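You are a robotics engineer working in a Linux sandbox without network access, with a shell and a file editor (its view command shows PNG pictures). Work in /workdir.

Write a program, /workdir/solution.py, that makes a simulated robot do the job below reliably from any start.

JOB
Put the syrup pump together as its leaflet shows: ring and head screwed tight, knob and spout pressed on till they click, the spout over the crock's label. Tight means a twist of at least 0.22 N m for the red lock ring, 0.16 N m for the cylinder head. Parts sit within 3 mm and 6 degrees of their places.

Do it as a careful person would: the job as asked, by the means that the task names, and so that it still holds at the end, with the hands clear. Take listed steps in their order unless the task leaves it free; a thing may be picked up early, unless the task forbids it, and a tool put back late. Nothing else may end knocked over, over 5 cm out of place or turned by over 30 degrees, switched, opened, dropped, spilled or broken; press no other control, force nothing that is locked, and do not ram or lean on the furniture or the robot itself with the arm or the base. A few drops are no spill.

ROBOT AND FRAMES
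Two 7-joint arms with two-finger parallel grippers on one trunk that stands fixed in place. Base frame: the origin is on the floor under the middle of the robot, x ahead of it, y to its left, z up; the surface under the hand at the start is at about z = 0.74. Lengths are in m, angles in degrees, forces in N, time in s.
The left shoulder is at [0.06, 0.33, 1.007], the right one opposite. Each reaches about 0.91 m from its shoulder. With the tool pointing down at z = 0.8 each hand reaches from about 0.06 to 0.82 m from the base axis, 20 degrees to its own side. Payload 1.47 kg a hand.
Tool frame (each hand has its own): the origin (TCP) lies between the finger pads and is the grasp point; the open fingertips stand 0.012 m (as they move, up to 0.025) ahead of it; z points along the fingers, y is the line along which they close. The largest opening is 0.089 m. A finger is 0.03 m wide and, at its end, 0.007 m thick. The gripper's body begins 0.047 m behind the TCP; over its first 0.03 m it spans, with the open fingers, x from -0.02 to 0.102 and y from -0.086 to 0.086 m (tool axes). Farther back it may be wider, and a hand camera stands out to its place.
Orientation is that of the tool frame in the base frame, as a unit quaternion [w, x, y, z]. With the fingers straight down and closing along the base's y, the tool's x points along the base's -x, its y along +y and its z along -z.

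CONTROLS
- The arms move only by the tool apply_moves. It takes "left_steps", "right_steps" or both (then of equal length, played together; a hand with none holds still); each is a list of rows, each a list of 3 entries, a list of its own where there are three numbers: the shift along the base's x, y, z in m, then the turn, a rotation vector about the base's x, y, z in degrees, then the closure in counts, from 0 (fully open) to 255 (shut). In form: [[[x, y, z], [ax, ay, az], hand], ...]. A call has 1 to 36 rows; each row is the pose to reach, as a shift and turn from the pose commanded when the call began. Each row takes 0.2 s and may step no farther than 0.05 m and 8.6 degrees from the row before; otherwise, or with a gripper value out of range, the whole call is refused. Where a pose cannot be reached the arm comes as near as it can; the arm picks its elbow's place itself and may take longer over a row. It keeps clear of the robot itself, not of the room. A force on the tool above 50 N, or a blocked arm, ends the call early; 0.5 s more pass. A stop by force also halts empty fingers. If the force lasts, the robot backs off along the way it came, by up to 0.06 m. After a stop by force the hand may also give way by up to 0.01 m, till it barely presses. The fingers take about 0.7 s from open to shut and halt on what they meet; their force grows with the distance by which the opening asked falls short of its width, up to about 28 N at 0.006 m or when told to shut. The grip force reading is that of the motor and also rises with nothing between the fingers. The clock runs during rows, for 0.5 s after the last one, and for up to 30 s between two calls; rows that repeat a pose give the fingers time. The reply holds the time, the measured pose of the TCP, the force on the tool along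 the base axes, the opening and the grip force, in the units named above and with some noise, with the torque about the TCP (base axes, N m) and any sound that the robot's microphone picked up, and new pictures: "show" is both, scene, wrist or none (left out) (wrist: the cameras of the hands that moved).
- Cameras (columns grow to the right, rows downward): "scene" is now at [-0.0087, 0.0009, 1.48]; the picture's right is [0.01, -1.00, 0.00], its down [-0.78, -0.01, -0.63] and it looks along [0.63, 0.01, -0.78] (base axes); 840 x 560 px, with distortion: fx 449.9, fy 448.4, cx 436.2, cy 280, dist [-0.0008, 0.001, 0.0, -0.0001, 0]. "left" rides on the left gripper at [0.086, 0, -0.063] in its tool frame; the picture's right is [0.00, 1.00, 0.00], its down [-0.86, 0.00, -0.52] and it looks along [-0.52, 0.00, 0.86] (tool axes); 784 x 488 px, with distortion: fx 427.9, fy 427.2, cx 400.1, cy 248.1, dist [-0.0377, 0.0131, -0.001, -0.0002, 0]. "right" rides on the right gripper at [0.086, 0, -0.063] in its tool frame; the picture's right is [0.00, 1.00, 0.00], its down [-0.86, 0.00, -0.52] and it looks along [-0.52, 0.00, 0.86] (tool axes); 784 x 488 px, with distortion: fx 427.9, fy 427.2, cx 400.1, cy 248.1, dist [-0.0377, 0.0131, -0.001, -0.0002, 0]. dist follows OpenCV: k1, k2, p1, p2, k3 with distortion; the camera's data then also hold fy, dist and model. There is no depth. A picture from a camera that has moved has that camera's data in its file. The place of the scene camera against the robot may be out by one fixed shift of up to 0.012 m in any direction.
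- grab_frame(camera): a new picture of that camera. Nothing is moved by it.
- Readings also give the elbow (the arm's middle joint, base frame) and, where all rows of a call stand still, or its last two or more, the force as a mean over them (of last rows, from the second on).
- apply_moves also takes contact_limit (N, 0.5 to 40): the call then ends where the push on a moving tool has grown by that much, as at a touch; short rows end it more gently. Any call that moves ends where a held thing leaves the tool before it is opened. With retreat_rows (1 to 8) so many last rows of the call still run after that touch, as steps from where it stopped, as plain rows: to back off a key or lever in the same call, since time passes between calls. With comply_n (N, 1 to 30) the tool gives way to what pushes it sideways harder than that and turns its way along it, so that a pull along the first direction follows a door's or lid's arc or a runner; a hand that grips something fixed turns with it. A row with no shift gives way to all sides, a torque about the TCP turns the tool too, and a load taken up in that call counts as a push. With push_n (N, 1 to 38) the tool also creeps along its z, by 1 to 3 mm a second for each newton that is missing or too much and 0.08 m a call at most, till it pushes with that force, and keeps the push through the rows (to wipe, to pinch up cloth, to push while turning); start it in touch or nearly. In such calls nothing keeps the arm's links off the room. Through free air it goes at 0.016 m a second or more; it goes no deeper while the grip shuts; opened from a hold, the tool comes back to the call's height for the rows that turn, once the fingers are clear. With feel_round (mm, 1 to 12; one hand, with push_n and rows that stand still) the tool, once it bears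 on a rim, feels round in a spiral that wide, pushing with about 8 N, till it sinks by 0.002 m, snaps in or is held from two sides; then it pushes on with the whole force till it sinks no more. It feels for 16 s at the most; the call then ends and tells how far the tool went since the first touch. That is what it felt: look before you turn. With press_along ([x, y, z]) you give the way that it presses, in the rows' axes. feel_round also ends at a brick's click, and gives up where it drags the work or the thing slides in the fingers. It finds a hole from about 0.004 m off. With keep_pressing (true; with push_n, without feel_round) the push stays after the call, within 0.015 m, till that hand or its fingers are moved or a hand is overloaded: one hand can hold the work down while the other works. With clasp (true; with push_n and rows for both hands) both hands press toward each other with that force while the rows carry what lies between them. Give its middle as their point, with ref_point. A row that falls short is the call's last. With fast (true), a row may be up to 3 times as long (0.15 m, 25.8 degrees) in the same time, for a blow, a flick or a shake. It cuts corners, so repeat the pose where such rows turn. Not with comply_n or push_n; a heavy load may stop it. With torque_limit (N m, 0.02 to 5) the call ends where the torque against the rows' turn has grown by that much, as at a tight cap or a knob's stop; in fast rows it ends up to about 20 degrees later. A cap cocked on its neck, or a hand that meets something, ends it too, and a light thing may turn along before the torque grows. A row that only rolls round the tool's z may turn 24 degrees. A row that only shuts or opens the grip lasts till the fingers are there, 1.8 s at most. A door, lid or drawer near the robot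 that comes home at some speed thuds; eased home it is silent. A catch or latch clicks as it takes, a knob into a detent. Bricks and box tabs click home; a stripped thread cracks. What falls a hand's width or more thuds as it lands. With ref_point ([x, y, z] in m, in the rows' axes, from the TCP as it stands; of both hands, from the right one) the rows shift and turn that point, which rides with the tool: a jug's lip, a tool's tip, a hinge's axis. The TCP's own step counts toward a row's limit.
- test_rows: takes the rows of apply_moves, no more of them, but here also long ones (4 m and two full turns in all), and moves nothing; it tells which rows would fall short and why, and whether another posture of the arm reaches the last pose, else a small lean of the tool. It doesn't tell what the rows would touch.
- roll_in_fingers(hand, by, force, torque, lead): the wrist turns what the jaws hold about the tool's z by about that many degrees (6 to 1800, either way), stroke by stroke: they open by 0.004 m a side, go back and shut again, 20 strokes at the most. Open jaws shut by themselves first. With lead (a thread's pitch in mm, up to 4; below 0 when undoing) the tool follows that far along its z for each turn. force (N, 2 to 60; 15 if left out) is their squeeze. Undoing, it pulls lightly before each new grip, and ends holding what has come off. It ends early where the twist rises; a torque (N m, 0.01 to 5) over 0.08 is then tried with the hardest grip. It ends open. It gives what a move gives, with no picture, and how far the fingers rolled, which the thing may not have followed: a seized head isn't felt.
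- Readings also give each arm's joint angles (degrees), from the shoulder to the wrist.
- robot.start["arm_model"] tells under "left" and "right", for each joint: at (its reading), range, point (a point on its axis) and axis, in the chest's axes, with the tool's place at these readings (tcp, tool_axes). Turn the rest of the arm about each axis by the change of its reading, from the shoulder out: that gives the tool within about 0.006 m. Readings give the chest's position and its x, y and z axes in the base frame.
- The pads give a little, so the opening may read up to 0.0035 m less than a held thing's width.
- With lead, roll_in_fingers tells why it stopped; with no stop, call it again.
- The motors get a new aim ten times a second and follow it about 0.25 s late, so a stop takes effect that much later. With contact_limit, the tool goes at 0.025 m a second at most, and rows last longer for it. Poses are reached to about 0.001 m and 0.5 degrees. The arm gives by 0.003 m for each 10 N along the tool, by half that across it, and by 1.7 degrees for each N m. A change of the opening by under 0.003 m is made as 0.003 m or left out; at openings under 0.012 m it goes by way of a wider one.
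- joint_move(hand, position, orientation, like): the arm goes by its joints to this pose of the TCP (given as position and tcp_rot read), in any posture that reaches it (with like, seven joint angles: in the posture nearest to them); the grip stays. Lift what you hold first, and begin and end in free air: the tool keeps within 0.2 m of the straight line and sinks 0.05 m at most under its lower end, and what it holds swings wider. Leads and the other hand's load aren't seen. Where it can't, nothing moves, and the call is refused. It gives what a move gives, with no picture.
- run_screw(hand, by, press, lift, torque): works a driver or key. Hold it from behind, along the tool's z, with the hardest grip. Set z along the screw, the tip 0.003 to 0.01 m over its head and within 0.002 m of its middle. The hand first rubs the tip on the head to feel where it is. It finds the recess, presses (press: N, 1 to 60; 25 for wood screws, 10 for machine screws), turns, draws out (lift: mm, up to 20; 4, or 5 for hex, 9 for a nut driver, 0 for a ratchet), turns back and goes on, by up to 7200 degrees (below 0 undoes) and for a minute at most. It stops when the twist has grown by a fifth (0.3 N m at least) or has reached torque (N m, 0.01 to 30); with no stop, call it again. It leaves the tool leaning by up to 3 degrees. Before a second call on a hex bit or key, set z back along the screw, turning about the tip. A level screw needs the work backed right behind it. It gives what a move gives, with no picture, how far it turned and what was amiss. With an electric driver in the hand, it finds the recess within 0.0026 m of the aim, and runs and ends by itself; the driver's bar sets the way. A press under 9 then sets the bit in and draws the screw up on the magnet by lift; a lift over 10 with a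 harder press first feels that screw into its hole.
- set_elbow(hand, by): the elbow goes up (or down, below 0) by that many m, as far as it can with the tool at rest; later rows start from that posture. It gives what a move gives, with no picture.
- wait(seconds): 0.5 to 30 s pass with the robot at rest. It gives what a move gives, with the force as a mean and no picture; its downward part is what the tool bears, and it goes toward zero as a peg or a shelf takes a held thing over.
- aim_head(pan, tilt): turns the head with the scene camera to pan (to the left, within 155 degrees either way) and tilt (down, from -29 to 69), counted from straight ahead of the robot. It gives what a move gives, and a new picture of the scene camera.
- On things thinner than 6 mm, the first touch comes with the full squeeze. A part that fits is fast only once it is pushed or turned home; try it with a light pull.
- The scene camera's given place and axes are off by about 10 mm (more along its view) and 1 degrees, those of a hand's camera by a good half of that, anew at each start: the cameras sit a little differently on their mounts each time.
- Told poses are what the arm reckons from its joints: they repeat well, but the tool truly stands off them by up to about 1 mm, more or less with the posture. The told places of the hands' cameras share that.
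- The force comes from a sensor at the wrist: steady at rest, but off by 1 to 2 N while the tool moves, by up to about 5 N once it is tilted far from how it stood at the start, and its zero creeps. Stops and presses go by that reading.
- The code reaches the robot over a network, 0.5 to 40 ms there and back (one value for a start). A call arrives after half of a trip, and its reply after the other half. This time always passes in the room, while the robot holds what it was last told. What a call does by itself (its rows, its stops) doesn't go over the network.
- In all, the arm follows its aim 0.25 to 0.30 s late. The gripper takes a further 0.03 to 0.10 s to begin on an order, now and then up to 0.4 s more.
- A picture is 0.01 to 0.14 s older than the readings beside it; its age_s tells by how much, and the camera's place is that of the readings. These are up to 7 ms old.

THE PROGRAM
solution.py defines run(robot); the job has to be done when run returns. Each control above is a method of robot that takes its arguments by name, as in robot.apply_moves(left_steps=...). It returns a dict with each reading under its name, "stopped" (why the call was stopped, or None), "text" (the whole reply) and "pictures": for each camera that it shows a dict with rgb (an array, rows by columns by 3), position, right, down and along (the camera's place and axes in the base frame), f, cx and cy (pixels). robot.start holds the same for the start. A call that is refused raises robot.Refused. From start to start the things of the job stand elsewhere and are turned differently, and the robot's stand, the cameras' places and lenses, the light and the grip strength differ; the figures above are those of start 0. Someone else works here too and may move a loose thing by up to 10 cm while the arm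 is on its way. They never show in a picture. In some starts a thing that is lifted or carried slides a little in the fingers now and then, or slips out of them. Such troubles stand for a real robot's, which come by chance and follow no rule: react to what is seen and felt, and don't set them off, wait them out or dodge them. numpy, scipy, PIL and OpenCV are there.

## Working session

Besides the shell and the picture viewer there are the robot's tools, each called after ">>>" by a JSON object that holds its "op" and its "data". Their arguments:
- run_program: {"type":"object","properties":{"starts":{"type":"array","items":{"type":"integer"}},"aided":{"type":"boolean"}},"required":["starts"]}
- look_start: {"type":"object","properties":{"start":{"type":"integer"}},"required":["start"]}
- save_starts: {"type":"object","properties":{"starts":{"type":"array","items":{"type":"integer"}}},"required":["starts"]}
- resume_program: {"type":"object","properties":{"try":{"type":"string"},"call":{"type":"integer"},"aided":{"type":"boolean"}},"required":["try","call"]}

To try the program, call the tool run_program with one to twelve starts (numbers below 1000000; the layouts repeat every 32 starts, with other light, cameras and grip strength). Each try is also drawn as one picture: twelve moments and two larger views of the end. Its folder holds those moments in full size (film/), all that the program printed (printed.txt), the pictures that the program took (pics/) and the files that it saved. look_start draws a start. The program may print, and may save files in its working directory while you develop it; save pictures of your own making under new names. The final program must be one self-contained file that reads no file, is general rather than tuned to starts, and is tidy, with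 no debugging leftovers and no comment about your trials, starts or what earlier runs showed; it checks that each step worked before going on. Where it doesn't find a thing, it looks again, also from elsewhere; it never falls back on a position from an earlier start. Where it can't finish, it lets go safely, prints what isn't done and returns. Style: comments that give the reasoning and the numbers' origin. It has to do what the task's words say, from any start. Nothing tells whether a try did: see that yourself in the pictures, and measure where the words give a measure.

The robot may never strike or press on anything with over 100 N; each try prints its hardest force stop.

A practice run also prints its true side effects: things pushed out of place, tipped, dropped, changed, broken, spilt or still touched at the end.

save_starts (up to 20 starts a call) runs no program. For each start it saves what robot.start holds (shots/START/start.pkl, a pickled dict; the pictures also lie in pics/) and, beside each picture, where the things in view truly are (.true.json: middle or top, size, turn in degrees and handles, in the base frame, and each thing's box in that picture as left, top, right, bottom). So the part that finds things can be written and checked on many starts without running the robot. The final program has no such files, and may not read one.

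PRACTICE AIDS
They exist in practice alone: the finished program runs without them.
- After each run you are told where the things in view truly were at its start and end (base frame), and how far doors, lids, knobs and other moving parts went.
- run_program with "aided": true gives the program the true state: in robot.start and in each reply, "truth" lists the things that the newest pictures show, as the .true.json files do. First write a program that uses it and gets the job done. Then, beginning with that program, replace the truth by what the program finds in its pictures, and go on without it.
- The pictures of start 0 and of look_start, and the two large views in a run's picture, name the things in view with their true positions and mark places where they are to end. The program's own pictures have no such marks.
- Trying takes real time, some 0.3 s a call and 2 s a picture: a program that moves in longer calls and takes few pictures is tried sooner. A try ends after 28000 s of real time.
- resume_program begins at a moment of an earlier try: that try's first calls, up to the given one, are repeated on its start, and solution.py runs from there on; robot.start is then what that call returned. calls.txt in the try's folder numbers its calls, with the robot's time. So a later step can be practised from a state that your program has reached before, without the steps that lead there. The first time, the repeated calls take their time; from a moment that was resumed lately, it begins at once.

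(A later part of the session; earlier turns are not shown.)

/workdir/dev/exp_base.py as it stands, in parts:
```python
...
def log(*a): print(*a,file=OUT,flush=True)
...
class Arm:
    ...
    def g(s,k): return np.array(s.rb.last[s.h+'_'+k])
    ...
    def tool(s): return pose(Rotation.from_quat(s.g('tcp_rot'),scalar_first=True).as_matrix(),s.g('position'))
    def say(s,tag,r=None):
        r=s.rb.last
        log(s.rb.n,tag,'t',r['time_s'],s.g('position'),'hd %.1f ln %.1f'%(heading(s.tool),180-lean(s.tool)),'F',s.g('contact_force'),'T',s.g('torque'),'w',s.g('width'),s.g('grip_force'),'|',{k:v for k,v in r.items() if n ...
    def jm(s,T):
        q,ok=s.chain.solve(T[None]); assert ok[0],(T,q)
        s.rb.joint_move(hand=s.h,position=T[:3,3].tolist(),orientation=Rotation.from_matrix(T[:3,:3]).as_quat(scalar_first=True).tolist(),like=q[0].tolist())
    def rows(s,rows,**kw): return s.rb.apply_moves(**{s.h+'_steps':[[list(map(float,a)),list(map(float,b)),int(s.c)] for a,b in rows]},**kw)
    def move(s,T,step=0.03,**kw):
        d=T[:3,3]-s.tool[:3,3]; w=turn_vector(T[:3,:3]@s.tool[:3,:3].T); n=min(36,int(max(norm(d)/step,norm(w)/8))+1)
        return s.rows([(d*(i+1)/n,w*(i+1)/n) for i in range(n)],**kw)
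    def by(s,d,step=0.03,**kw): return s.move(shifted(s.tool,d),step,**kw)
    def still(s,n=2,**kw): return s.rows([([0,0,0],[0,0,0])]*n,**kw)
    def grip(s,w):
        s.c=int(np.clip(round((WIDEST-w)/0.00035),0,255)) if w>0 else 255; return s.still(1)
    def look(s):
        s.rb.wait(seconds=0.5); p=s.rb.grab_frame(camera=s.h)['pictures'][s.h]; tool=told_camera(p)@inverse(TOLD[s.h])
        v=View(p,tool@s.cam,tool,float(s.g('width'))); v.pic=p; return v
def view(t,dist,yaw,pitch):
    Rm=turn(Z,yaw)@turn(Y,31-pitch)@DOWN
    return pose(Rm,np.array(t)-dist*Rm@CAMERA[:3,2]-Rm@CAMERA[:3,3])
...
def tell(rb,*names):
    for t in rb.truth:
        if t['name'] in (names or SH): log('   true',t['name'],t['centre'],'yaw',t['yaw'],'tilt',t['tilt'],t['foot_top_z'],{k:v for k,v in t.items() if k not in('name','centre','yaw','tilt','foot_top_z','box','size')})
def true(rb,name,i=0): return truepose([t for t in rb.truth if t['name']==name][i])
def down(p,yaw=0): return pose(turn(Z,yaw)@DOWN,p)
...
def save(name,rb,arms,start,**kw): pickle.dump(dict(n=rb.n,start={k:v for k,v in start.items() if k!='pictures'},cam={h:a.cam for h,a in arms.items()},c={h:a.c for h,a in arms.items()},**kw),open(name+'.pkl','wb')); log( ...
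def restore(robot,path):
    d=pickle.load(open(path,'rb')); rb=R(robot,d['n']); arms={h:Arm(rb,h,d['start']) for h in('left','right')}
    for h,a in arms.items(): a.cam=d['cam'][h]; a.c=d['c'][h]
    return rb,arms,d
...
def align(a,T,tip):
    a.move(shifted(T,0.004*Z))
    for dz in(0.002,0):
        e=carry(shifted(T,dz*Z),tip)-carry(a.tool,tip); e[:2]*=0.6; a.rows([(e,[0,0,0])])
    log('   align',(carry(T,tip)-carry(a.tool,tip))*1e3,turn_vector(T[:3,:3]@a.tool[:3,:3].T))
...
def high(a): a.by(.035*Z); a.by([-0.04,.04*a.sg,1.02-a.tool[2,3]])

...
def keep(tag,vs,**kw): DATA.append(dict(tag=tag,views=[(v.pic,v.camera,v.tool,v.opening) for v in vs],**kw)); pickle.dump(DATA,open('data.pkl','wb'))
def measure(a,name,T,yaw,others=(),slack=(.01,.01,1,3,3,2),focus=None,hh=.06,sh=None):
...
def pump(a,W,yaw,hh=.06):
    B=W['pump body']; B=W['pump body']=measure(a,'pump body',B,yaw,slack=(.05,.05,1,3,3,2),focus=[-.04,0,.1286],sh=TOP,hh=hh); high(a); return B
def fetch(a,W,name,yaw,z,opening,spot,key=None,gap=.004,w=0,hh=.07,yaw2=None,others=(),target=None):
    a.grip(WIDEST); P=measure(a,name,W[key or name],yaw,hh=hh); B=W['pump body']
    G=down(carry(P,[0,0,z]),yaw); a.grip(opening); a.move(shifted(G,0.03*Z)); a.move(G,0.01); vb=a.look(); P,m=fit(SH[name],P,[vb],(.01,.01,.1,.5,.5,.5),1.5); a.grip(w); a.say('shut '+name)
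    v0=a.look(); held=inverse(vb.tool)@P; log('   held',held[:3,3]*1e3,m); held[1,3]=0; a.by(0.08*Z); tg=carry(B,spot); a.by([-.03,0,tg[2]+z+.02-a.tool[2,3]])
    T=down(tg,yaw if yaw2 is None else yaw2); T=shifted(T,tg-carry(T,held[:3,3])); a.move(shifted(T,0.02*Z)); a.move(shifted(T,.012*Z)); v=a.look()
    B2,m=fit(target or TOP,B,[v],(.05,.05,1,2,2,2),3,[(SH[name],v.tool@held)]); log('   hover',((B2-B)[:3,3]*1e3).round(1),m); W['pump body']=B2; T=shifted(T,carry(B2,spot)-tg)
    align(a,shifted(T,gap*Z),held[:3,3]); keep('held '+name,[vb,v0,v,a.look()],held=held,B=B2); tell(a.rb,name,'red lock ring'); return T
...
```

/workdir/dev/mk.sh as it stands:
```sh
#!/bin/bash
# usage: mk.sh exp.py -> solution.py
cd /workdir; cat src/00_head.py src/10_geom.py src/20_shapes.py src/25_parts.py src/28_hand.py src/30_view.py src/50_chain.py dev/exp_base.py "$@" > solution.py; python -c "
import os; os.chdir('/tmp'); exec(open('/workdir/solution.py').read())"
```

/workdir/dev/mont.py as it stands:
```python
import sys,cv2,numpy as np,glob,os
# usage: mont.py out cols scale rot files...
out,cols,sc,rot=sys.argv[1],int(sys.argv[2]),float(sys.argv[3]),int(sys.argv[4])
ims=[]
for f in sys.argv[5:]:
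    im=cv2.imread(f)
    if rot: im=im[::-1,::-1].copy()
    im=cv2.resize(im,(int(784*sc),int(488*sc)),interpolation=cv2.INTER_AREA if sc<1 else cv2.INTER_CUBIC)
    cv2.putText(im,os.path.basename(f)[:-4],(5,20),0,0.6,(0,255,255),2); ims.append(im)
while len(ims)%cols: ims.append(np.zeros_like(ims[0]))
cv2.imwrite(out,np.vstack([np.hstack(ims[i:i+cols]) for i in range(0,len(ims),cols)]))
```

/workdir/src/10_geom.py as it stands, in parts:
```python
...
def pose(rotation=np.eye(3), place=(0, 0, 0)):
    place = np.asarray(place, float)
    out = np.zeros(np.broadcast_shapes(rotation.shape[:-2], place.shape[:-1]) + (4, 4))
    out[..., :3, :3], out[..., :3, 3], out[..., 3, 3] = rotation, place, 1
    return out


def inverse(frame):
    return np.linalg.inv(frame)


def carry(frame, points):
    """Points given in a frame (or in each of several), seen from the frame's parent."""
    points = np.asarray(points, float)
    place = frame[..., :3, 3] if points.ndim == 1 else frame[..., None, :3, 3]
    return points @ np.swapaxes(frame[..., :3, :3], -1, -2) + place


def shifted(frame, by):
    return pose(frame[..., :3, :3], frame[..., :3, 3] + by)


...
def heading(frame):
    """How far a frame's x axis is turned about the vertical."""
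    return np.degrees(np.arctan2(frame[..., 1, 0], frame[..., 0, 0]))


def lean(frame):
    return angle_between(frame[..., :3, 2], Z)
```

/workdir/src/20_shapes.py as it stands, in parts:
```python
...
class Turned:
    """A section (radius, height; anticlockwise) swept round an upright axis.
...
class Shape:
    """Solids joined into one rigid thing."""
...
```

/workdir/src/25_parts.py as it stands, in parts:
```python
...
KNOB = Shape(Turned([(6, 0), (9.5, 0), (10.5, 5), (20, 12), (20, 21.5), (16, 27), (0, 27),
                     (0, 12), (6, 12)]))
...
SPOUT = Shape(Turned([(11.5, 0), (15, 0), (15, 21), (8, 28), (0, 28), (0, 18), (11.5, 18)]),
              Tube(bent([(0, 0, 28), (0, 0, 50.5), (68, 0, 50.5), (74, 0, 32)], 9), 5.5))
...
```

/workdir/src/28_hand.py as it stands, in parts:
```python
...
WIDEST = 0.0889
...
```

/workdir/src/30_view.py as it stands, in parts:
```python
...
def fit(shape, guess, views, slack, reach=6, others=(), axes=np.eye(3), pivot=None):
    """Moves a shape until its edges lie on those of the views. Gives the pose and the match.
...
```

```bash
cd /workdir; cut -c1-200 $(ls -d runs/* | tail -1)/log.txt | sed 's/ t [0-9.]* / /; s/  */ /g'
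```

```text
 fit pump body [0.5724 0.0835 0.7479] 168.6 m 0.38 vs true [ 1.4 -1.5 1.9]
 fit large valve ball [ 0.6827 -0.1014 0.7472] 121.0 m 0.58 vs true [ 0.7 -2.4 1.2]
286 shut large valve ball [ 0.6824 -0.1012 0.7744] hd 39.8 ln 0.1 F [ 0.7 -0.3 0.7] T [ 0.03 0.06 -0.01] w 0.0187 28.0 | {}
 held [-0.4511 0.1185 26.1003] 0.5484291994135241
 hover [ 0.5 -0.1 -0.7] 0.4097302942432517
 align [-0.1928 0.3222 -1.0433] [-0.1469 0.0685 -0.1327]
 true large valve ball [0.611, 0.077, 0.887] yaw -149.0 tilt 9 [0.875, 0.898] {}
 true red lock ring [0.61, 0.077, 0.849] yaw -16.0 tilt 0 [0.843, 0.855] {}
300 let go [0.6123 0.0763 0.9037] hd 40.1 ln 0.2 F [ 0.4 -0.3 0.7] T [0.04 0.05 0. ] w 0.0347 0.2 | {'heard': 'thud'}
heard: thud
 true large valve ball [0.61, 0.077, 0.771] yaw 42.0 tilt 101 [0.756, 0.786] {}
SAVED s5 306
 fit pump spring [0.7087 0.0975 0.7376] 93.0 m 0.42 vs true [-1.3 -1.5 -2.4]
323 shut pump spring [0.7085 0.0986 0.8125] hd 49.8 ln 0.4 F [-0.3 0.3 0.3] T [-0.03 -0.06 -0.01] w 0.0275 27.8 | {}
 held [-0.2738 1.041 74.773 ] 0.30102015180382863
 hover [-2.4 0.8 -0.3] 0.4744061509984183
 align [ 0.3352 -0.331 0.3806] [-0.007 -0.2562 -0.3107]
 true pump spring [0.61, 0.077, 0.917] yaw -177.0 tilt 0 [0.882, 0.952] {}
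 true red lock ring [0.61, 0.077, 0.849] yaw -16.0 tilt 0 [0.843, 0.855] {}
337 spring in [0.6101 0.0761 0.9039] hd 49.8 ln 0.3 F [-0.4 0. 0.2] T [-0.01 -0.05 -0.01] w 0.0275 28.1 | {}

 true pump spring [0.611, 0.078, 0.805] yaw -170.0 tilt 0 [0.77, 0.84] {}
SAVED s6 345
 fit plunger [ 0.6099 -0.1203 0.7482] 163.0 m 0.52 vs true [-0.1 -1.3 0.2]
362 shut plunger [ 0.6102 -0.1201 0.8432] hd 110.0 ln 0.1 F [ 0.6 -0.6 0.8] T [ 0.1 0.03 -0.01] w 0.0119 28.0 | {}
 held [ 0.1385 -0.3399 94.2947] 0.5578793660040449
 hover [ 2.6 -0.3 1.1] 0.44591056203166
 align [-0.5956 0.3266 0.0871] [-0.0939 0.0657 0.0497]
 true plunger [0.61, 0.077, 0.927] yaw -107.0 tilt 0 [0.879, 0.975] {}
 true red lock ring [0.61, 0.077, 0.849] yaw -16.0 tilt 0 [0.843, 0.855] {}
SAVED s7 376
 STOP 377 apply_moves stopped in row 6 (right hand): the force on the tool changed by as much as was asked; the commanded pose now lies on the row's line, as far along as the tool got
377 plunger in [0.6124 0.0753 0.9652] hd 110.0 ln 0.1 F [ 0.1 -0.3 -2.9] T [0.01 0.05 0.01] w 0.0119 28.2 | {}
[0.6123 0.0759 0.971 ]
 true pump spring [0.612, 0.078, 0.806] yaw -170.0 tilt 0 [0.77, 0.841] {}
 true plunger [0.61, 0.077, 0.918] yaw -107.0 tilt 0 [0.87, 0.965] {}
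380 push 3 [0.6127 0.0754 0.965 ] hd 110.1 ln 0.2 F [ 0. -0.8 3.6] T [0.01 0.04 0. ] w 0.0119 28.2 | {}
381 push 6 [0.6127 0.0755 0.9646] hd 110.1 ln 0.2 F [-0.4 -1.1 5.7] T [-0.01 0.08 0. ] w 0.0119 28.0 | {}
382 push 10 [0.6127 0.0754 0.9619] hd 110.0 ln 0.2 F [-0.8 -1.6 8. ] T [-0.03 0.13 -0.01] w 0.0119 27.7 | {}
 true pump spring [0.612, 0.078, 0.805] yaw -170.0 tilt 0 [0.77, 0.84] {}
 true plunger [0.611, 0.078, 0.914] yaw -107.0 tilt 0 [0.866, 0.962] {}
SAVED s8 385
```

```bash
cd /workdir
cat > dev/exp7.py <<'EOF'
def curve(a,n,step,lim,tag):
    z0=a.tool[2,3]; out=[]
    for i in range(n):
        r=a.rows([([0,0,-step],[0,0,0])]*3); f=a.g('contact_force')[2]; out.append('%.1f:%.1f%s'%((z0-a.tool[2,3])*1e3,f,' '+str(r['heard']) if 'heard' in r else ''))
        if abs(f)>lim: break
    log(tag,'from',z0,' '.join(out))
def run(robot):
    rb,arms,d=restore(robot,'/workdir/runs/016_start9/s8.pkl'); W=d['W']; st=d['start']; a=arms['right']
    curve(a,28,.002,24,'plunger'); a.look(); tell(rb,'plunger','pump spring')
    a.grip(.04); a.look(); tell(rb,'plunger','pump spring'); a.by(.06*Z); high(a); a.jm(a.park); a=arms['left']; a.grip(WIDEST)
    B=pump(a,W,-130,.1); P=true(rb,'plunger'); tell(rb,'plunger'); top=P[2,3]+.095-.746; W['top']=top
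    a.still(); save('s9',rb,arms,st,W=W)
    T=fetch(a,W,'cylinder head',-130,.025,.07,[-.04,0,top]); a.still(); save('s10',rb,arms,st,W=W,T=T)
    a.move(shifted(T,-.08*Z),.003,contact_limit=4); a.say('head on'); log(T[:3,3]); a.look(); tell(rb,'plunger','cylinder head')
    a.still(); save('s11',rb,arms,st,W=W,T=T)
    if a.tool[2,3]>T[2,3]-.03: return
    for i in range(6):
        r=rb.roll_in_fingers(hand='left',by=360,force=25,torque=0.2,lead=2); a.say('roll'); a.look(); tell(rb,'cylinder head','pump body')
        if r['stopped']: break
    a.c=70; a.still(); save('s12',rb,arms,st,W=W,T=T)
EOF
dev/mk.sh dev/exp7.py
```

```text
(no output)
```

>>> {"op": "resume_program", "data": {"try": "runs/016_start9", "call": 385, "aided": true}}

```text
start 9: the program ran to its end; ended at 708 s after 94 calls; force stops 0; side effects: none; picture: runs/017_start9/film.png
truly, at the start (base frame, m): syrup crock middle [0.57, 0.073, 0.79], turned -84.0 degrees; pump body middle [0.602, 0.207, 0.804], turned -89.0 degrees; crock cover middle [0.66, 0.352, 0.748], turned -92.0 degrees; large valve ball middle [0.682, -0.098, 0.757], turned -150.0 degrees; small valve ball middle [0.718, -0.122, 0.754], turned -36.0 degrees; pump spring middle [0.71, 0.099, 0.775], turned -177.0 degrees; plunger middle [0.61, -0.119, 0.795], turned -107.0 degrees; portion collar middle [0.432, -0.213, 0.746], turned -39.0 degrees; portion collar middle [0.442, -0.006, 0.746], turned -160.0 degrees; red lock ring middle [0.423, 0.191, 0.746], turned 9.0 degrees; cylinder head middle [0.411, 0.108, 0.748], turned 5.0 degrees; pump knob middle [0.505, -0.16, 0.761], turned 38.0 degrees; pump spout middle [0.592, -0.191, 0.775], turned -92.0 degrees; crumb pan middle [0.45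, -0.4, 0.749], turned -90.0 degrees; black roller middle [0.625, -0.305, 0.765], turned -90.0 degrees; drying board middle [0.617, -0.127, 0.754], turned -92.0 degrees
truly, at the end (base frame, m): syrup crock middle [0.573, 0.086, 0.79], turned -101.0 degrees; pump body middle [0.574, 0.087, 0.81], turned -100.0 degrees; crock cover middle [0.573, 0.086, 0.848], turned -101.0 degrees; plunger middle [0.613, 0.08, 0.887], turned -107.0 degrees; portion collar middle [0.432, -0.213, 0.746], turned -39.0 degrees; portion collar middle [0.442, -0.006, 0.746], turned -160.0 degrees; red lock ring middle [0.613, 0.08, 0.849], turned -15.0 degrees; cylinder head middle [0.613, 0.08, 0.872], turned 2.0 degrees; pump knob middle [0.505, -0.16, 0.761], turned 38.0 degrees; pump spout middle [0.591, -0.191, 0.774], turned -92.0 degrees; drying board middle [0.617, -0.127, 0.754], turned -92.0 degrees; syrup pump leaflet middle [0.889, -0.035, 0.873], turned -85.0 degrees; brass thumb nut middle [0.43, -0.542, 0.748], turned -90.0 degrees; brass thumb nut middle [0.43, -0.604, 0.748], turned -90.0 degrees; crumb pan middle [0.45, -0.4, 0.749], turned -90.0 degrees; green nozzle cap middle [0.43, -0.666, 0.75], turned -90.0 degrees
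```

```bash
cd /workdir; cut -c1-600 $(ls -d runs/* | tail -1)/log.txt | sed 's/ t [0-9.]* / /; s/  */ /g'
```

```text
plunger from 0.9621 1.9:7.7 4.2:8.3 5.9:7.9 8.3:8.1 9.9:7.7 11.6:8.2 13.5:8.3 16.0:8.0 17.7:7.9 20.3:7.8 22.0:7.9 24.0:7.8 25.4:8.0 26.6:9.5 26.6:11.8 26.6:14.5 26.6:16.4 26.6:18.5 26.7:20.7 27.5:22.0 29.1:22.3 31.0:22.5 32.2:23.2 34.1:23.0 36.0:23.7 37.6:24.1
 true pump spring [0.613, 0.079, 0.805] yaw -170.0 tilt 0 [0.77, 0.84] {}
 true plunger [0.612, 0.079, 0.887] yaw -108.0 tilt 0 [0.84, 0.935] {}
 true pump spring [0.614, 0.079, 0.805] yaw -170.0 tilt 0 [0.77, 0.84] {}
 true plunger [0.613, 0.079, 0.887] yaw -108.0 tilt 0 [0.84, 0.935] {}
 fit pump body [0.572 0.0854 0.7464] 168.7 m 0.40 vs true [-1. -0.6 0.4]
 true plunger [0.613, 0.079, 0.887] yaw -108.0 tilt 0 [0.84, 0.935] {}
SAVED s9 434
 fit cylinder head [0.4105 0.1078 0.7397] -85.0 m 0.54 vs true [-0.5 -0.2 -0.3]
451 shut cylinder head [0.4107 0.1077 0.7649] hd 50.1 ln 0.3 F [-0.3 -0.2 0.7] T [ 0.03 -0.05 0. ] w 0.05 27.7 | {}
 held [ 0.188 -0.0336 24.9163] 0.5331919542087075
 hover [ 0.3 -0.1 0.4] 0.4082389683090872
 align [0.6368 0.5192 0.1101] [-0.0624 -0.4085 -0.0546]
 true red lock ring [0.612, 0.078, 0.849] yaw -16.0 tilt 0 [0.843, 0.855] {}
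 true cylinder head [0.612, 0.078, 0.948] yaw 1.0 tilt 1 [0.939, 0.957] {}
SAVED s10 465
 STOP 466 apply_moves stopped in row 26 (left hand): the force on the tool changed by as much as was asked; the commanded pose now lies on the row's line, as far along as the tool got
466 head on [0.6116 0.0775 0.8944] hd 49.5 ln 0.2 F [-0.6 0.2 0.8] T [ 0. -0.08 0. ] w 0.0496 27.7 | {}
[0.6115 0.0772 0.9607]
 true plunger [0.613, 0.079, 0.887] yaw -108.0 tilt 0 [0.84, 0.935] {}
 true cylinder head [0.612, 0.078, 0.878] yaw 0.0 tilt 0 [0.869, 0.886] {}
SAVED s11 469
470 roll [0.6108 0.0767 0.8925] hd -130.3 ln 0.0 F [-0.7 -0.1 0.3] T [ 0.01 -0.1 -0.01] w 0.0741 0.0 | {'fingers rolled': 360.0, 'strokes': 3}
 true pump body [0.573, 0.086, 0.81] yaw -103.0 tilt 0 [0.746, 0.875] {}
 true cylinder head [0.612, 0.077, 0.876] yaw 0.0 tilt 0 [0.867, 0.884] {}
473 roll [0.6114 0.0768 0.8915] hd -130.2 ln 0.3 F [-0.7 -0.3 0.3] T [ 0.04 -0.11 0. ] w 0.0741 0.1 | {'fingers rolled': 360.0, 'strokes': 3}
 true pump body [0.573, 0.087, 0.81] yaw -103.0 tilt 0 [0.746, 0.875] {}
 true cylinder head [0.612, 0.078, 0.874] yaw 0.0 tilt 0 [0.865, 0.882] {}
 STOP 476 roll_in_fingers the twist at the wrist rose to the torque asked for
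476 roll [0.6116 0.0781 0.8906] hd -68.4 ln 0.3 F [-0.4 -0.1 0.6] T [ 0.01 -0.06 0. ] w 0.0741 0.2 | {'fingers rolled': 317.0, 'strokes': 4}
 true pump body [0.574, 0.087, 0.81] yaw -100.0 tilt 0 [0.746, 0.875] {}
 true cylinder head [0.613, 0.08, 0.872] yaw 2.0 tilt 0 [0.863, 0.88] {}
SAVED s12 479
```

```bash
cd /workdir
cat > dev/exp8.py <<'EOF'
def curve(a,n,step,lim,tag):
    z0=a.tool[2,3]; out=[]
    for i in range(n):
        r=a.rows([([0,0,-step],[0,0,0])]*3); f=a.g('contact_force')[2]; out.append('%.1f:%.1f%s'%((z0-a.tool[2,3])*1e3,f,' '+str(r['heard']) if 'heard' in r else ''))
        if abs(f)>lim or 'heard' in r: break
    log(tag,'from',z0,' '.join(out))
def run(robot):
    rb,arms,d=restore(robot,'/workdir/runs/017_start9/s12.pkl'); W=d['W']; st=d['start']; a=arms['left']; top=W['top']
    a.by(.07*Z); high(a); a.grip(WIDEST); a.jm(a.park); a=arms['right']
    T2=Shape(Turned([(0,97),(27.6,97),(27.6,109),(19,109),(19,117),(24.7,117),(24.7,132),(23,134),(5.9,134),(5.9,186.4),(4.6,189),(0,189)],(-40,0)),Turned([(7.9,96),(11,96),(11,127.3),(10,128.6),(7.9,128.6)],(50,0)))
    for key in('portion collar','portion collar2'):
        T=fetch(a,W,'portion collar',-100,.027,.045,[-.04,0,top],key=key,target=T2)
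        a.move(shifted(T,-.06*Z),.003,contact_limit=4); a.say('collar on'); log(T[:3,3]); a.grip(.045); a.by(.07*Z); a.look(); tell(rb,'plunger','portion collar'); high(a)
    save('s13',rb,arms,st,W=W)
    T=fetch(a,W,'pump knob',-100,.027,.06,[-.04,0,top],target=T2); a.still(); save('s14',rb,arms,st,W=W,T=T)
    a.move(shifted(T,-.03*Z),.002,contact_limit=3); a.say('knob on'); log(T[:3,3]); a.look(); tell(rb,'pump knob')
    curve(a,20,.0012,30,'knob'); a.look(); tell(rb,'pump knob','plunger')
    a.grip(.06); a.by(.04*Z); a.look(); tell(rb,'pump knob','plunger'); high(a); save('s15',rb,arms,st,W=W)
    a.grip(WIDEST); P=measure(a,'pump spout',W['pump spout'],-130,slack=(2,2,2,3,3,3),hh=.07); hp=heading(P); B=W['pump body']; log('spout lean',lean(P),P)
    G=P@down([0,0,.027],0); a.grip(.05); a.move(shifted(G,.06*Z)); a.move(G,.01); a.look(); a.grip(0); a.say('shut spout'); held=inverse(a.tool)@P; held[1,3]=0; a.look()
    a.by(.03*Z,.005); a.by(.15*Z); T=B@pose(place=[.05,0,.1286])@inverse(held); a.move(shifted(T,.05*Z)); a.move(shifted(T,.012*Z)); v=a.look()
    B2,m=fit(T2,B,[v],(.05,.05,1,2,2,2),3,[(SPOUT,v.tool@held),(KNOB,B@pose(place=[-.04,0,.175]))]); log('hover',(B2-B)[:3,3]*1e3,m); align(a,shifted(T,.004*Z),held[:3,3]); a.look(); tell(rb,'pump spout','pump body')
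    a.still(); save('s16',rb,arms,st,W=W,T=T)
    a.move(shifted(T,-.03*Z),.002,contact_limit=3); a.say('spout on'); log(T[:3,3]); a.look(); tell(rb,'pump spout')
    curve(a,20,.0012,30,'spout'); a.look(); tell(rb,'pump spout'); a.grip(.05); a.by(.06*Z); a.look(); tell(rb)
EOF
dev/mk.sh dev/exp8.py
```

```text
(no output)
```

>>> {"op": "resume_program", "data": {"try": "runs/017_start9", "call": 479, "aided": true}}

```text
start 9: the program ran to its end; ended at 934 s after 201 calls; force stops 0; side effects: none; picture: runs/018_start9/film.png
truly, at the start (base frame, m): syrup crock middle [0.57, 0.073, 0.79], turned -84.0 degrees; pump body middle [0.602, 0.207, 0.804], turned -89.0 degrees; crock cover middle [0.66, 0.352, 0.748], turned -92.0 degrees; large valve ball middle [0.682, -0.098, 0.757], turned -150.0 degrees; small valve ball middle [0.718, -0.122, 0.754], turned -36.0 degrees; pump spring middle [0.71, 0.099, 0.775], turned -177.0 degrees; plunger middle [0.61, -0.119, 0.795], turned -107.0 degrees; portion collar middle [0.432, -0.213, 0.746], turned -39.0 degrees; portion collar middle [0.442, -0.006, 0.746], turned -160.0 degrees; red lock ring middle [0.423, 0.191, 0.746], turned 9.0 degrees; cylinder head middle [0.411, 0.108, 0.748], turned 5.0 degrees; pump knob middle [0.505, -0.16, 0.761], turned 38.0 degrees; pump spout middle [0.592, -0.191, 0.775], turned -92.0 degrees; crumb pan middle [0.45, -0.4, 0.749], turned -90.0 degrees; black roller middle [0.625, -0.305, 0.765], turned -90.0 degrees; drying board middle [0.617, -0.127, 0.754], turned -92.0 degrees
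truly, at the end (base frame, m): syrup crock middle [0.573, 0.086, 0.79], turned -101.0 degrees; pump body middle [0.575, 0.087, 0.81], turned -100.0 degrees; crock cover middle [0.575, 0.086, 0.848], turned -101.0 degrees; portion collar middle [0.615, 0.081, 0.898], turned -160.0 degrees; red lock ring middle [0.614, 0.08, 0.849], turned -15.0 degrees; cylinder head middle [0.614, 0.08, 0.872], turned 8.0 degrees; pump knob middle [0.614, 0.082, 0.938], turned 38.0 degrees; pump spout middle [0.492, 0.102, 0.884], turned -100.0 degrees; drying board middle [0.617, -0.127, 0.754], turned -92.0 degrees; syrup pump leaflet middle [0.889, -0.035, 0.873], turned -85.0 degrees; black thumb nut middle [0.565, 0.712, 0.822], turned -90.0 degrees; black roller middle [0.625, -0.305, 0.765], turned -90.0 degrees
```

```bash
cd /workdir; cut -c1-600 $(ls -d runs/* | tail -1)/log.txt | sed 's/ t [0-9.]* / /; s/  */ /g'
```

```text
 fit portion collar [ 0.4313 -0.2139 0.7397] -129.0 m 0.71 vs true [-0.7 -0.9 -0.3]
501 shut portion collar [ 0.4317 -0.2132 0.767 ] hd 79.7 ln 0.2 F [ 0.4 -0.8 1.5] T [0.12 0.06 0. ] w 0.0258 28.6 | {}
 held [-0.3154 -0.3376 26.5721] 0.7664780629163388
 hover [ 2.1 -0.4 1.3] 0.5602864631291316
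 align [ 0.253 1.0047 -0.007 ] [-0.0878 -0.0736 0.3009]
 true portion collar [0.611, 0.079, 0.945] yaw -38.0 tilt 0 [0.939, 0.951] {}
 true portion collar [0.442, -0.006, 0.746] yaw -160.0 tilt 0 [0.74, 0.752] {}
 true red lock ring [0.611, 0.078, 0.849] yaw -15.0 tilt 0 [0.843, 0.855] {}
 STOP 515 apply_moves stopped in row 22 (right hand): the force on the tool changed by as much as was asked; the commanded pose now lies on the row's line, as far along as the tool got
515 collar on [0.6138 0.0782 0.9079] hd 80.3 ln 0.2 F [ 0.4 -1.1 1.4] T [ 0.15 0.03 -0.01] w 0.0258 27.9 | {}
[0.6137 0.0779 0.9637]
 true plunger [0.612, 0.079, 0.888] yaw -107.0 tilt 0 [0.84, 0.935] {}
 true portion collar [0.612, 0.08, 0.886] yaw -38.0 tilt 0 [0.88, 0.892] {}
 true portion collar [0.442, -0.006, 0.746] yaw -160.0 tilt 0 [0.74, 0.752] {}
 fit portion collar [ 0.4418 -0.0068 0.7404] 110.0 m 0.75 vs true [-0.2 -0.8 0.4]
538 shut portion collar [ 0.4419 -0.0067 0.7678] hd 80.0 ln 0.3 F [ 0.4 -1.1 1.1] T [ 0.18 0.05 -0.01] w 0.0258 27.6 | {}
 held [-0.1345 -0.5097 26.8308] 0.7687418655964248
 hover [ 0.5 -0.2 0. ] 0.5404950702097613
 align [-0.3183 -0.1198 -0.7383] [-0.0878 -0.0737 -0.0219]
 true portion collar [0.612, 0.08, 0.886] yaw -38.0 tilt 0 [0.88, 0.892] {}
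 true portion collar [0.612, 0.08, 0.947] yaw -160.0 tilt 0 [0.941, 0.953] {}
 true red lock ring [0.612, 0.079, 0.849] yaw -14.0 tilt 0 [0.843, 0.855] {}
 STOP 552 apply_moves stopped in row 19 (right hand): the force on the tool changed by as much as was asked; the commanded pose now lies on the row's line, as far along as the tool got
552 collar on [0.6144 0.0779 0.92 ] hd 80.2 ln 0.2 F [ 0.2 -1.1 1.4] T [0.15 0.03 0. ] w 0.0258 28.0 | {}
[0.6142 0.0776 0.964 ]
 true plunger [0.612, 0.079, 0.888] yaw -107.0 tilt 1 [0.84, 0.935] {}
 true portion collar [0.612, 0.08, 0.886] yaw -38.0 tilt 0 [0.88, 0.892] {}
 true portion collar [0.613, 0.08, 0.898] yaw -160.0 tilt 0 [0.892, 0.904] {}
SAVED s13 558
 fit pump knob [ 0.5052 -0.1608 0.7478] -52.0 m 0.56 vs true [ 0.2 -0.8 -0.2]
575 shut pump knob [ 0.5053 -0.1608 0.775 ] hd 80.0 ln 0.2 F [ 0. -1.4 1.1] T [ 0.21 -0.01 -0.01] w 0.0394 28.0 | {}
 held [ 0.1876 -0.4409 26.1803] 0.534000823279419
 hover [ 0.5 -0.8 -0.1] 0.460721197466576
 align [-1.1393 -0.7195 -0.7616] [ 0.1615 -0.0141 -0.0956]
 true red lock ring [0.612, 0.079, 0.849] yaw -14.0 tilt 0 [0.843, 0.855] {}
 true pump knob [0.613, 0.08, 0.954] yaw 38.0 tilt 0 [0.94, 0.968] {}
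SAVED s14 589
 STOP 590 apply_moves stopped in row 11 (right hand): the force on the tool changed by as much as was asked; the commanded pose now lies on the row's line, as far along as the tool got
590 knob on [0.6146 0.0772 0.9517] hd 80.1 ln 0.3 F [ 0.1 -1.1 1.7] T [ 0.1 0.01 -0.01] w 0.0394 27.9 | {}
[0.6148 0.0764 0.9632]
 true pump knob [0.613, 0.08, 0.938] yaw 38.0 tilt 0 [0.924, 0.952] {}
knob from 0.9517 0.1:3.4 0.1:4.8 0.2:6.0 0.2:7.1 0.3:9.8 0.3:11.2 0.3:11.6 0.4:12.4 0.4:13.6 0.4:14.4 0.5:17.1 0.5:18.1 0.6:19.1 0.8:19.9 0.9:20.9 1.1:21.9 1.8:22.5 2.7:22.3 4.6:22.1 5.1:22.4
 true plunger [0.613, 0.08, 0.887] yaw -107.0 tilt 2 [0.839, 0.936] {}
 true pump knob [0.614, 0.081, 0.937] yaw 38.0 tilt 1 [0.923, 0.952] {}
 true plunger [0.613, 0.079, 0.888] yaw -107.0 tilt 1 [0.84, 0.936] {}
 true pump knob [0.614, 0.08, 0.938] yaw 38.0 tilt 1 [0.924, 0.952] {}
SAVED s15 620
 fit pump spout [ 0.6261 -0.1939 0.7482] 178.3 m 0.38 vs true [ 1.7 -1.8 0.5]
spout lean 5.518058041993148 [[-0.9949 -0.0311 -0.0958 0.6261]
 [ 0.0304 -0.9995 0.0088 -0.1939]
 [-0.096 0.0059 0.9954 0.7482]
 [ 0. 0. 0. 1. ]]
637 shut spout [ 0.6233 -0.1929 0.7753] hd -1.6 ln 5.6 F [-0.2 -0.7 1.1] T [ 0.19 -0.02 0.01] w 0.0296 27.7 | {}
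hover [-0.0943 -0.3531 -0.0089] 0.010377538708885053
 align [-0.3269 0.0291 0.0042] [-0.0216 0.0094 0.2763]
 true pump body [0.573, 0.086, 0.81] yaw -100.0 tilt 0 [0.746, 0.875] {}
 true pump spout [0.494, 0.1, 0.91] yaw -101.0 tilt 1 [0.882, 0.939] {}
SAVED s16 651
 STOP 652 apply_moves stopped in row 7 (right hand): the force on the tool changed by as much as was asked; the commanded pose now lies on the row's line, as far along as the tool got
652 spout on [0.5255 0.0933 0.8988] hd -10.6 ln 0.0 F [-0.1 -1.3 1.1] T [0.18 0.02 0. ] w 0.0296 27.8 | {}
[0.5261 0.0931 0.9039]
 true pump spout [0.493, 0.1, 0.901] yaw -101.0 tilt 1 [0.872, 0.93] {}
spout from 0.8988 -0.1:3.4 -0.1:4.5 -0.1:5.8 0.0:8.2 0.0:8.2 7.4:0.5 8.6:0.5 9.7:0.3 10.9:0.4 11.6:1.1 11.8:2.7 12.2:4.3 12.2:5.7 12.7:6.0 13.1:7.4 13.5:8.3 13.7:9.7 13.9:10.9 13.9:11.4 14.3:13.9
 true pump spout [0.495, 0.102, 0.888] yaw -101.0 tilt 2 [0.858, 0.917] {}
 true syrup crock [0.573, 0.086, 0.79] yaw -101.0 tilt 0 [0.74, 0.84] {}
 true pump body [0.575, 0.087, 0.81] yaw -100.0 tilt 0 [0.746, 0.875] {}
 true crock cover [0.575, 0.086, 0.848] yaw -101.0 tilt 0 [0.84, 0.856] {}
 true plunger [0.614, 0.081, 0.888] yaw -107.0 tilt 1 [0.84, 0.935] {}
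 true portion collar [0.615, 0.081, 0.886] yaw -38.0 tilt 0 [0.88, 0.892] {}
 true portion collar [0.615, 0.081, 0.898] yaw -160.0 tilt 0 [0.892, 0.904] {}
 true red lock ring [0.614, 0.08, 0.849] yaw -15.0 tilt 0 [0.843, 0.855] {}
 true cylinder head [0.614, 0.08, 0.872] yaw 8.0 tilt 0 [0.863, 0.88] {}
 true pump knob [0.614, 0.082, 0.938] yaw 38.0 tilt 1 [0.924, 0.952] {}
 true pump spout [0.492, 0.102, 0.884] yaw -100.0 tilt 6 [0.852, 0.917] {}
```

```bash
cd /workdir; tail -1 runs/018_start9/calls.txt; python - <<'EOF'
s=open('dev/exp8.py').read()
s=s[:s.index('def run')]+'''def run(robot):
    rb,arms,d=restore(robot,'/workdir/runs/018_start9/s16.pkl'); W=d['W']; st=d['start']; a=arms['right']; top=W['top']; rb.n=680; a.c=111
    B=shifted(W['pump body'],[.0015,.001,0]); a.by(.02*Z); a.grip(.03)
    T=B@down([.05,0,.112+.028+.028],0); a.move(shifted(T,.03*Z)); a.move(T,.005); a.grip(0); a.say('shut'); a.look(); tell(rb,'pump spout')
    a.by(-.01*Z,.002,contact_limit=4); curve(a,30,.0015,38,'spout'); a.look(); tell(rb,'pump spout'); curve(a,10,.003,38,'spout more'); a.look(); tell(rb,'pump spout')
    a.by(.012*Z,.004); a.say('relaxed')
    for i in range(3): a.rows([([0,0,0],[0,0,3])]*3); a.say('twist')
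    a.look(); tell(rb,'pump spout','pump body')
    a.grip(.03); a.by(.1*Z); a.look(); tell(rb,'pump spout'); a.grip(0)
    T=B@down([-.04,0,.206+.025],0); a.move(shifted(T,.02*Z)); a.move(shifted(T,-.005*Z),.003,contact_limit=4); a.say('touch'); log(T[:3,3])
    curve(a,30,.0015,40,'knob'); a.look(); tell(rb,'pump knob','plunger'); curve(a,10,.003,38,'knob more'); a.by(.03*Z); a.look(); tell(rb)
    a.grip(WIDEST); high(a)
    for yaw,p in((90,60),(60,45),(120,45)):
        try: a.jm(view(carry(B,[.03,0,.14]),.24,yaw,p)); keep('end',[a.look()],B=B)
        except AssertionError: pass
'''
open('dev/exp9.py','w').write(s)
EOF
dev/mk.sh dev/exp9.py
```

```text
680 934.1 s grab_frame
```

>>> {"op": "resume_program", "data": {"try": "runs/018_start9", "call": 680, "aided": true}}

```text
start 9: the program ran to its end; ended at 1033 s after 92 calls; force stops 0; side effects: sp knob on the floor; picture: runs/019_start9/film.png
truly, at the start (base frame, m): syrup crock middle [0.57, 0.073, 0.79], turned -84.0 degrees; pump body middle [0.602, 0.207, 0.804], turned -89.0 degrees; crock cover middle [0.66, 0.352, 0.748], turned -92.0 degrees; large valve ball middle [0.682, -0.098, 0.757], turned -150.0 degrees; small valve ball middle [0.718, -0.122, 0.754], turned -36.0 degrees; pump spring middle [0.71, 0.099, 0.775], turned -177.0 degrees; plunger middle [0.61, -0.119, 0.795], turned -107.0 degrees; portion collar middle [0.432, -0.213, 0.746], turned -39.0 degrees; portion collar middle [0.442, -0.006, 0.746], turned -160.0 degrees; red lock ring middle [0.423, 0.191, 0.746], turned 9.0 degrees; cylinder head middle [0.411, 0.108, 0.748], turned 5.0 degrees; pump knob middle [0.505, -0.16, 0.761], turned 38.0 degrees; pump spout middle [0.592, -0.191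, 0.775], turned -92.0 degrees; crumb pan middle [0.45, -0.4, 0.749], turned -90.0 degrees; black roller middle [0.625, -0.305, 0.765], turned -90.0 degrees; drying board middle [0.617, -0.127, 0.754], turned -92.0 degrees
truly, at the end (base frame, m): syrup crock middle [0.573, 0.087, 0.79], turned -101.0 degrees; pump body middle [0.575, 0.088, 0.81], turned -101.0 degrees; crock cover middle [0.574, 0.087, 0.848], turned -101.0 degrees; plunger middle [0.614, 0.082, 0.888], turned -108.0 degrees; portion collar middle [0.614, 0.081, 0.886], turned -39.0 degrees; portion collar middle [0.614, 0.081, 0.898], turned -162.0 degrees; red lock ring middle [0.614, 0.08, 0.849], turned -15.0 degrees; cylinder head middle [0.614, 0.08, 0.872], turned 8.0 degrees; pump spout middle [0.494, 0.103, 0.885], turned -100.0 degrees; drying board middle [0.617, -0.127, 0.754], turned -92.0 degrees; syrup pump leaflet middle [0.889, -0.035, 0.873], turned -85.0 degrees; black roller middle [0.625, -0.305, 0.765], turned -90.0 degrees; black thumb nut middle [0.565, 0.712, 0.822], turned -90.0 degrees
```

```bash
cd /workdir; cut -c1-600 $(ls -d runs/* | tail -1)/log.txt | sed 's/ t [0-9.]* / /; s/  */ /g'; python dev/mont.py dev/a.png 2 0.9 1 $(ls runs/019_start9/pics/*.png | tail -4)
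```

```text
685 shut [0.5278 0.0941 0.9159] hd -10.8 ln 0.6 F [ 0.4 -1. 1.1] T [0.27 0.02 0. ] w 0.0116 27.5 | {}
 true pump spout [0.491, 0.101, 0.884] yaw -100.0 tilt 6 [0.852, 0.917] {}
 STOP 688 apply_moves stopped in row 4 (right hand): the force on the tool changed by as much as was asked; the commanded pose now lies on the row's line, as far along as the tool got
spout from 0.9159 0.1:3.8 0.2:5.4 0.3:6.6 0.8:8.7 1.0:10.8 1.0:12.1 1.3:14.4 1.4:15.5 1.4:16.7 1.5:19.3 1.5:20.6 1.6:21.7 2.5:23.0 snap
 true pump spout [0.494, 0.102, 0.885] yaw -100.0 tilt 1 [0.856, 0.913] {}
spout more from 0.9134 0.0:26.6 -0.1:30.7 3.3:29.4 3.3:33.9 3.3:37.7 3.4:41.4
 true pump spout [0.494, 0.104, 0.885] yaw -101.0 tilt 0 [0.857, 0.913] {}
712 relaxed [0.5324 0.0955 0.91 ] hd -11.1 ln 1.3 F [-0.2 -4.9 24.8] T [ 0.07 0.23 -0.03] w 0.0116 27.9 | {}
713 twist [0.5325 0.0958 0.9099] hd -8.9 ln 0.9 F [ 0.6 -3.3 24.5] T [-0.12 0.36 -0.33] w 0.0116 28.0 | {}
714 twist [0.5327 0.0958 0.9098] hd -5.8 ln 0.8 F [ 2.4 -0.9 24.4] T [-0.21 0.49 -0.45] w 0.0119 27.6 | {}
715 twist [0.5329 0.0961 0.9098] hd -3.1 ln 0.7 F [ 3.3 -0.1 24.2] T [-0.33 0.46 -0.45] w 0.0122 28.1 | {}
 true pump body [0.575, 0.088, 0.81] yaw -101.0 tilt 0 [0.746, 0.875] {}
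 true pump spout [0.494, 0.103, 0.885] yaw -101.0 tilt 0 [0.857, 0.913] {}
 true pump spout [0.494, 0.102, 0.885] yaw -100.0 tilt 0 [0.857, 0.913] {}
724 touch [0.6148 0.0771 0.9733] hd -10.2 ln 0.1 F [ 0.1 -1.1 1. ] T [0.15 0.02 0. ] w 0.0 22.4 | {}
[0.6163 0.0776 0.9791]
knob from 0.9733 1.0:0.7 2.6:0.9 4.4:1.0 5.3:0.9 6.6:0.8 8.9:0.7 9.9:0.8 11.5:0.7 12.7:1.3 12.7:3.4 12.8:5.8 12.8:6.9 13.0:8.1 13.0:10.1 13.1:11.2 13.2:13.2 13.2:14.4 13.3:16.9 13.3:18.2 13.0:19.1 12.9:21.7 12.9:22.7 12.9:24.5 12.9:26.5 12.9:27.5 13.1:29.7 13.1:30.3 12.9:32.8 12.9:33.8 12.8:36.0
 true plunger [0.615, 0.081, 0.888] yaw -108.0 tilt 1 [0.84, 0.936] {}
 true pump knob [0.254, 0.05, 0.02] yaw 14.0 tilt 92 [-0.008, 0.048] {}
knob more from 0.9605 0.0:39.4
 true syrup crock [0.573, 0.087, 0.79] yaw -101.0 tilt 0 [0.74, 0.84] {}
 true pump body [0.575, 0.088, 0.81] yaw -101.0 tilt 0 [0.746, 0.875] {}
 true crock cover [0.574, 0.087, 0.848] yaw -101.0 tilt 0 [0.84, 0.856] {}
 true plunger [0.614, 0.081, 0.887] yaw -108.0 tilt 0 [0.84, 0.935] {}
 true portion collar [0.614, 0.081, 0.886] yaw -39.0 tilt 0 [0.88, 0.892] {}
 true portion collar [0.615, 0.081, 0.898] yaw -161.0 tilt 0 [0.892, 0.904] {}
 true red lock ring [0.614, 0.08, 0.849] yaw -15.0 tilt 0 [0.843, 0.855] {}
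 true cylinder head [0.614, 0.08, 0.872] yaw 8.0 tilt 0 [0.863, 0.88] {}
 true pump knob [0.254, 0.05, 0.02] yaw 14.0 tilt 92 [-0.008, 0.048] {}
 true pump spout [0.494, 0.103, 0.885] yaw -100.0 tilt 0 [0.857, 0.913] {}
```

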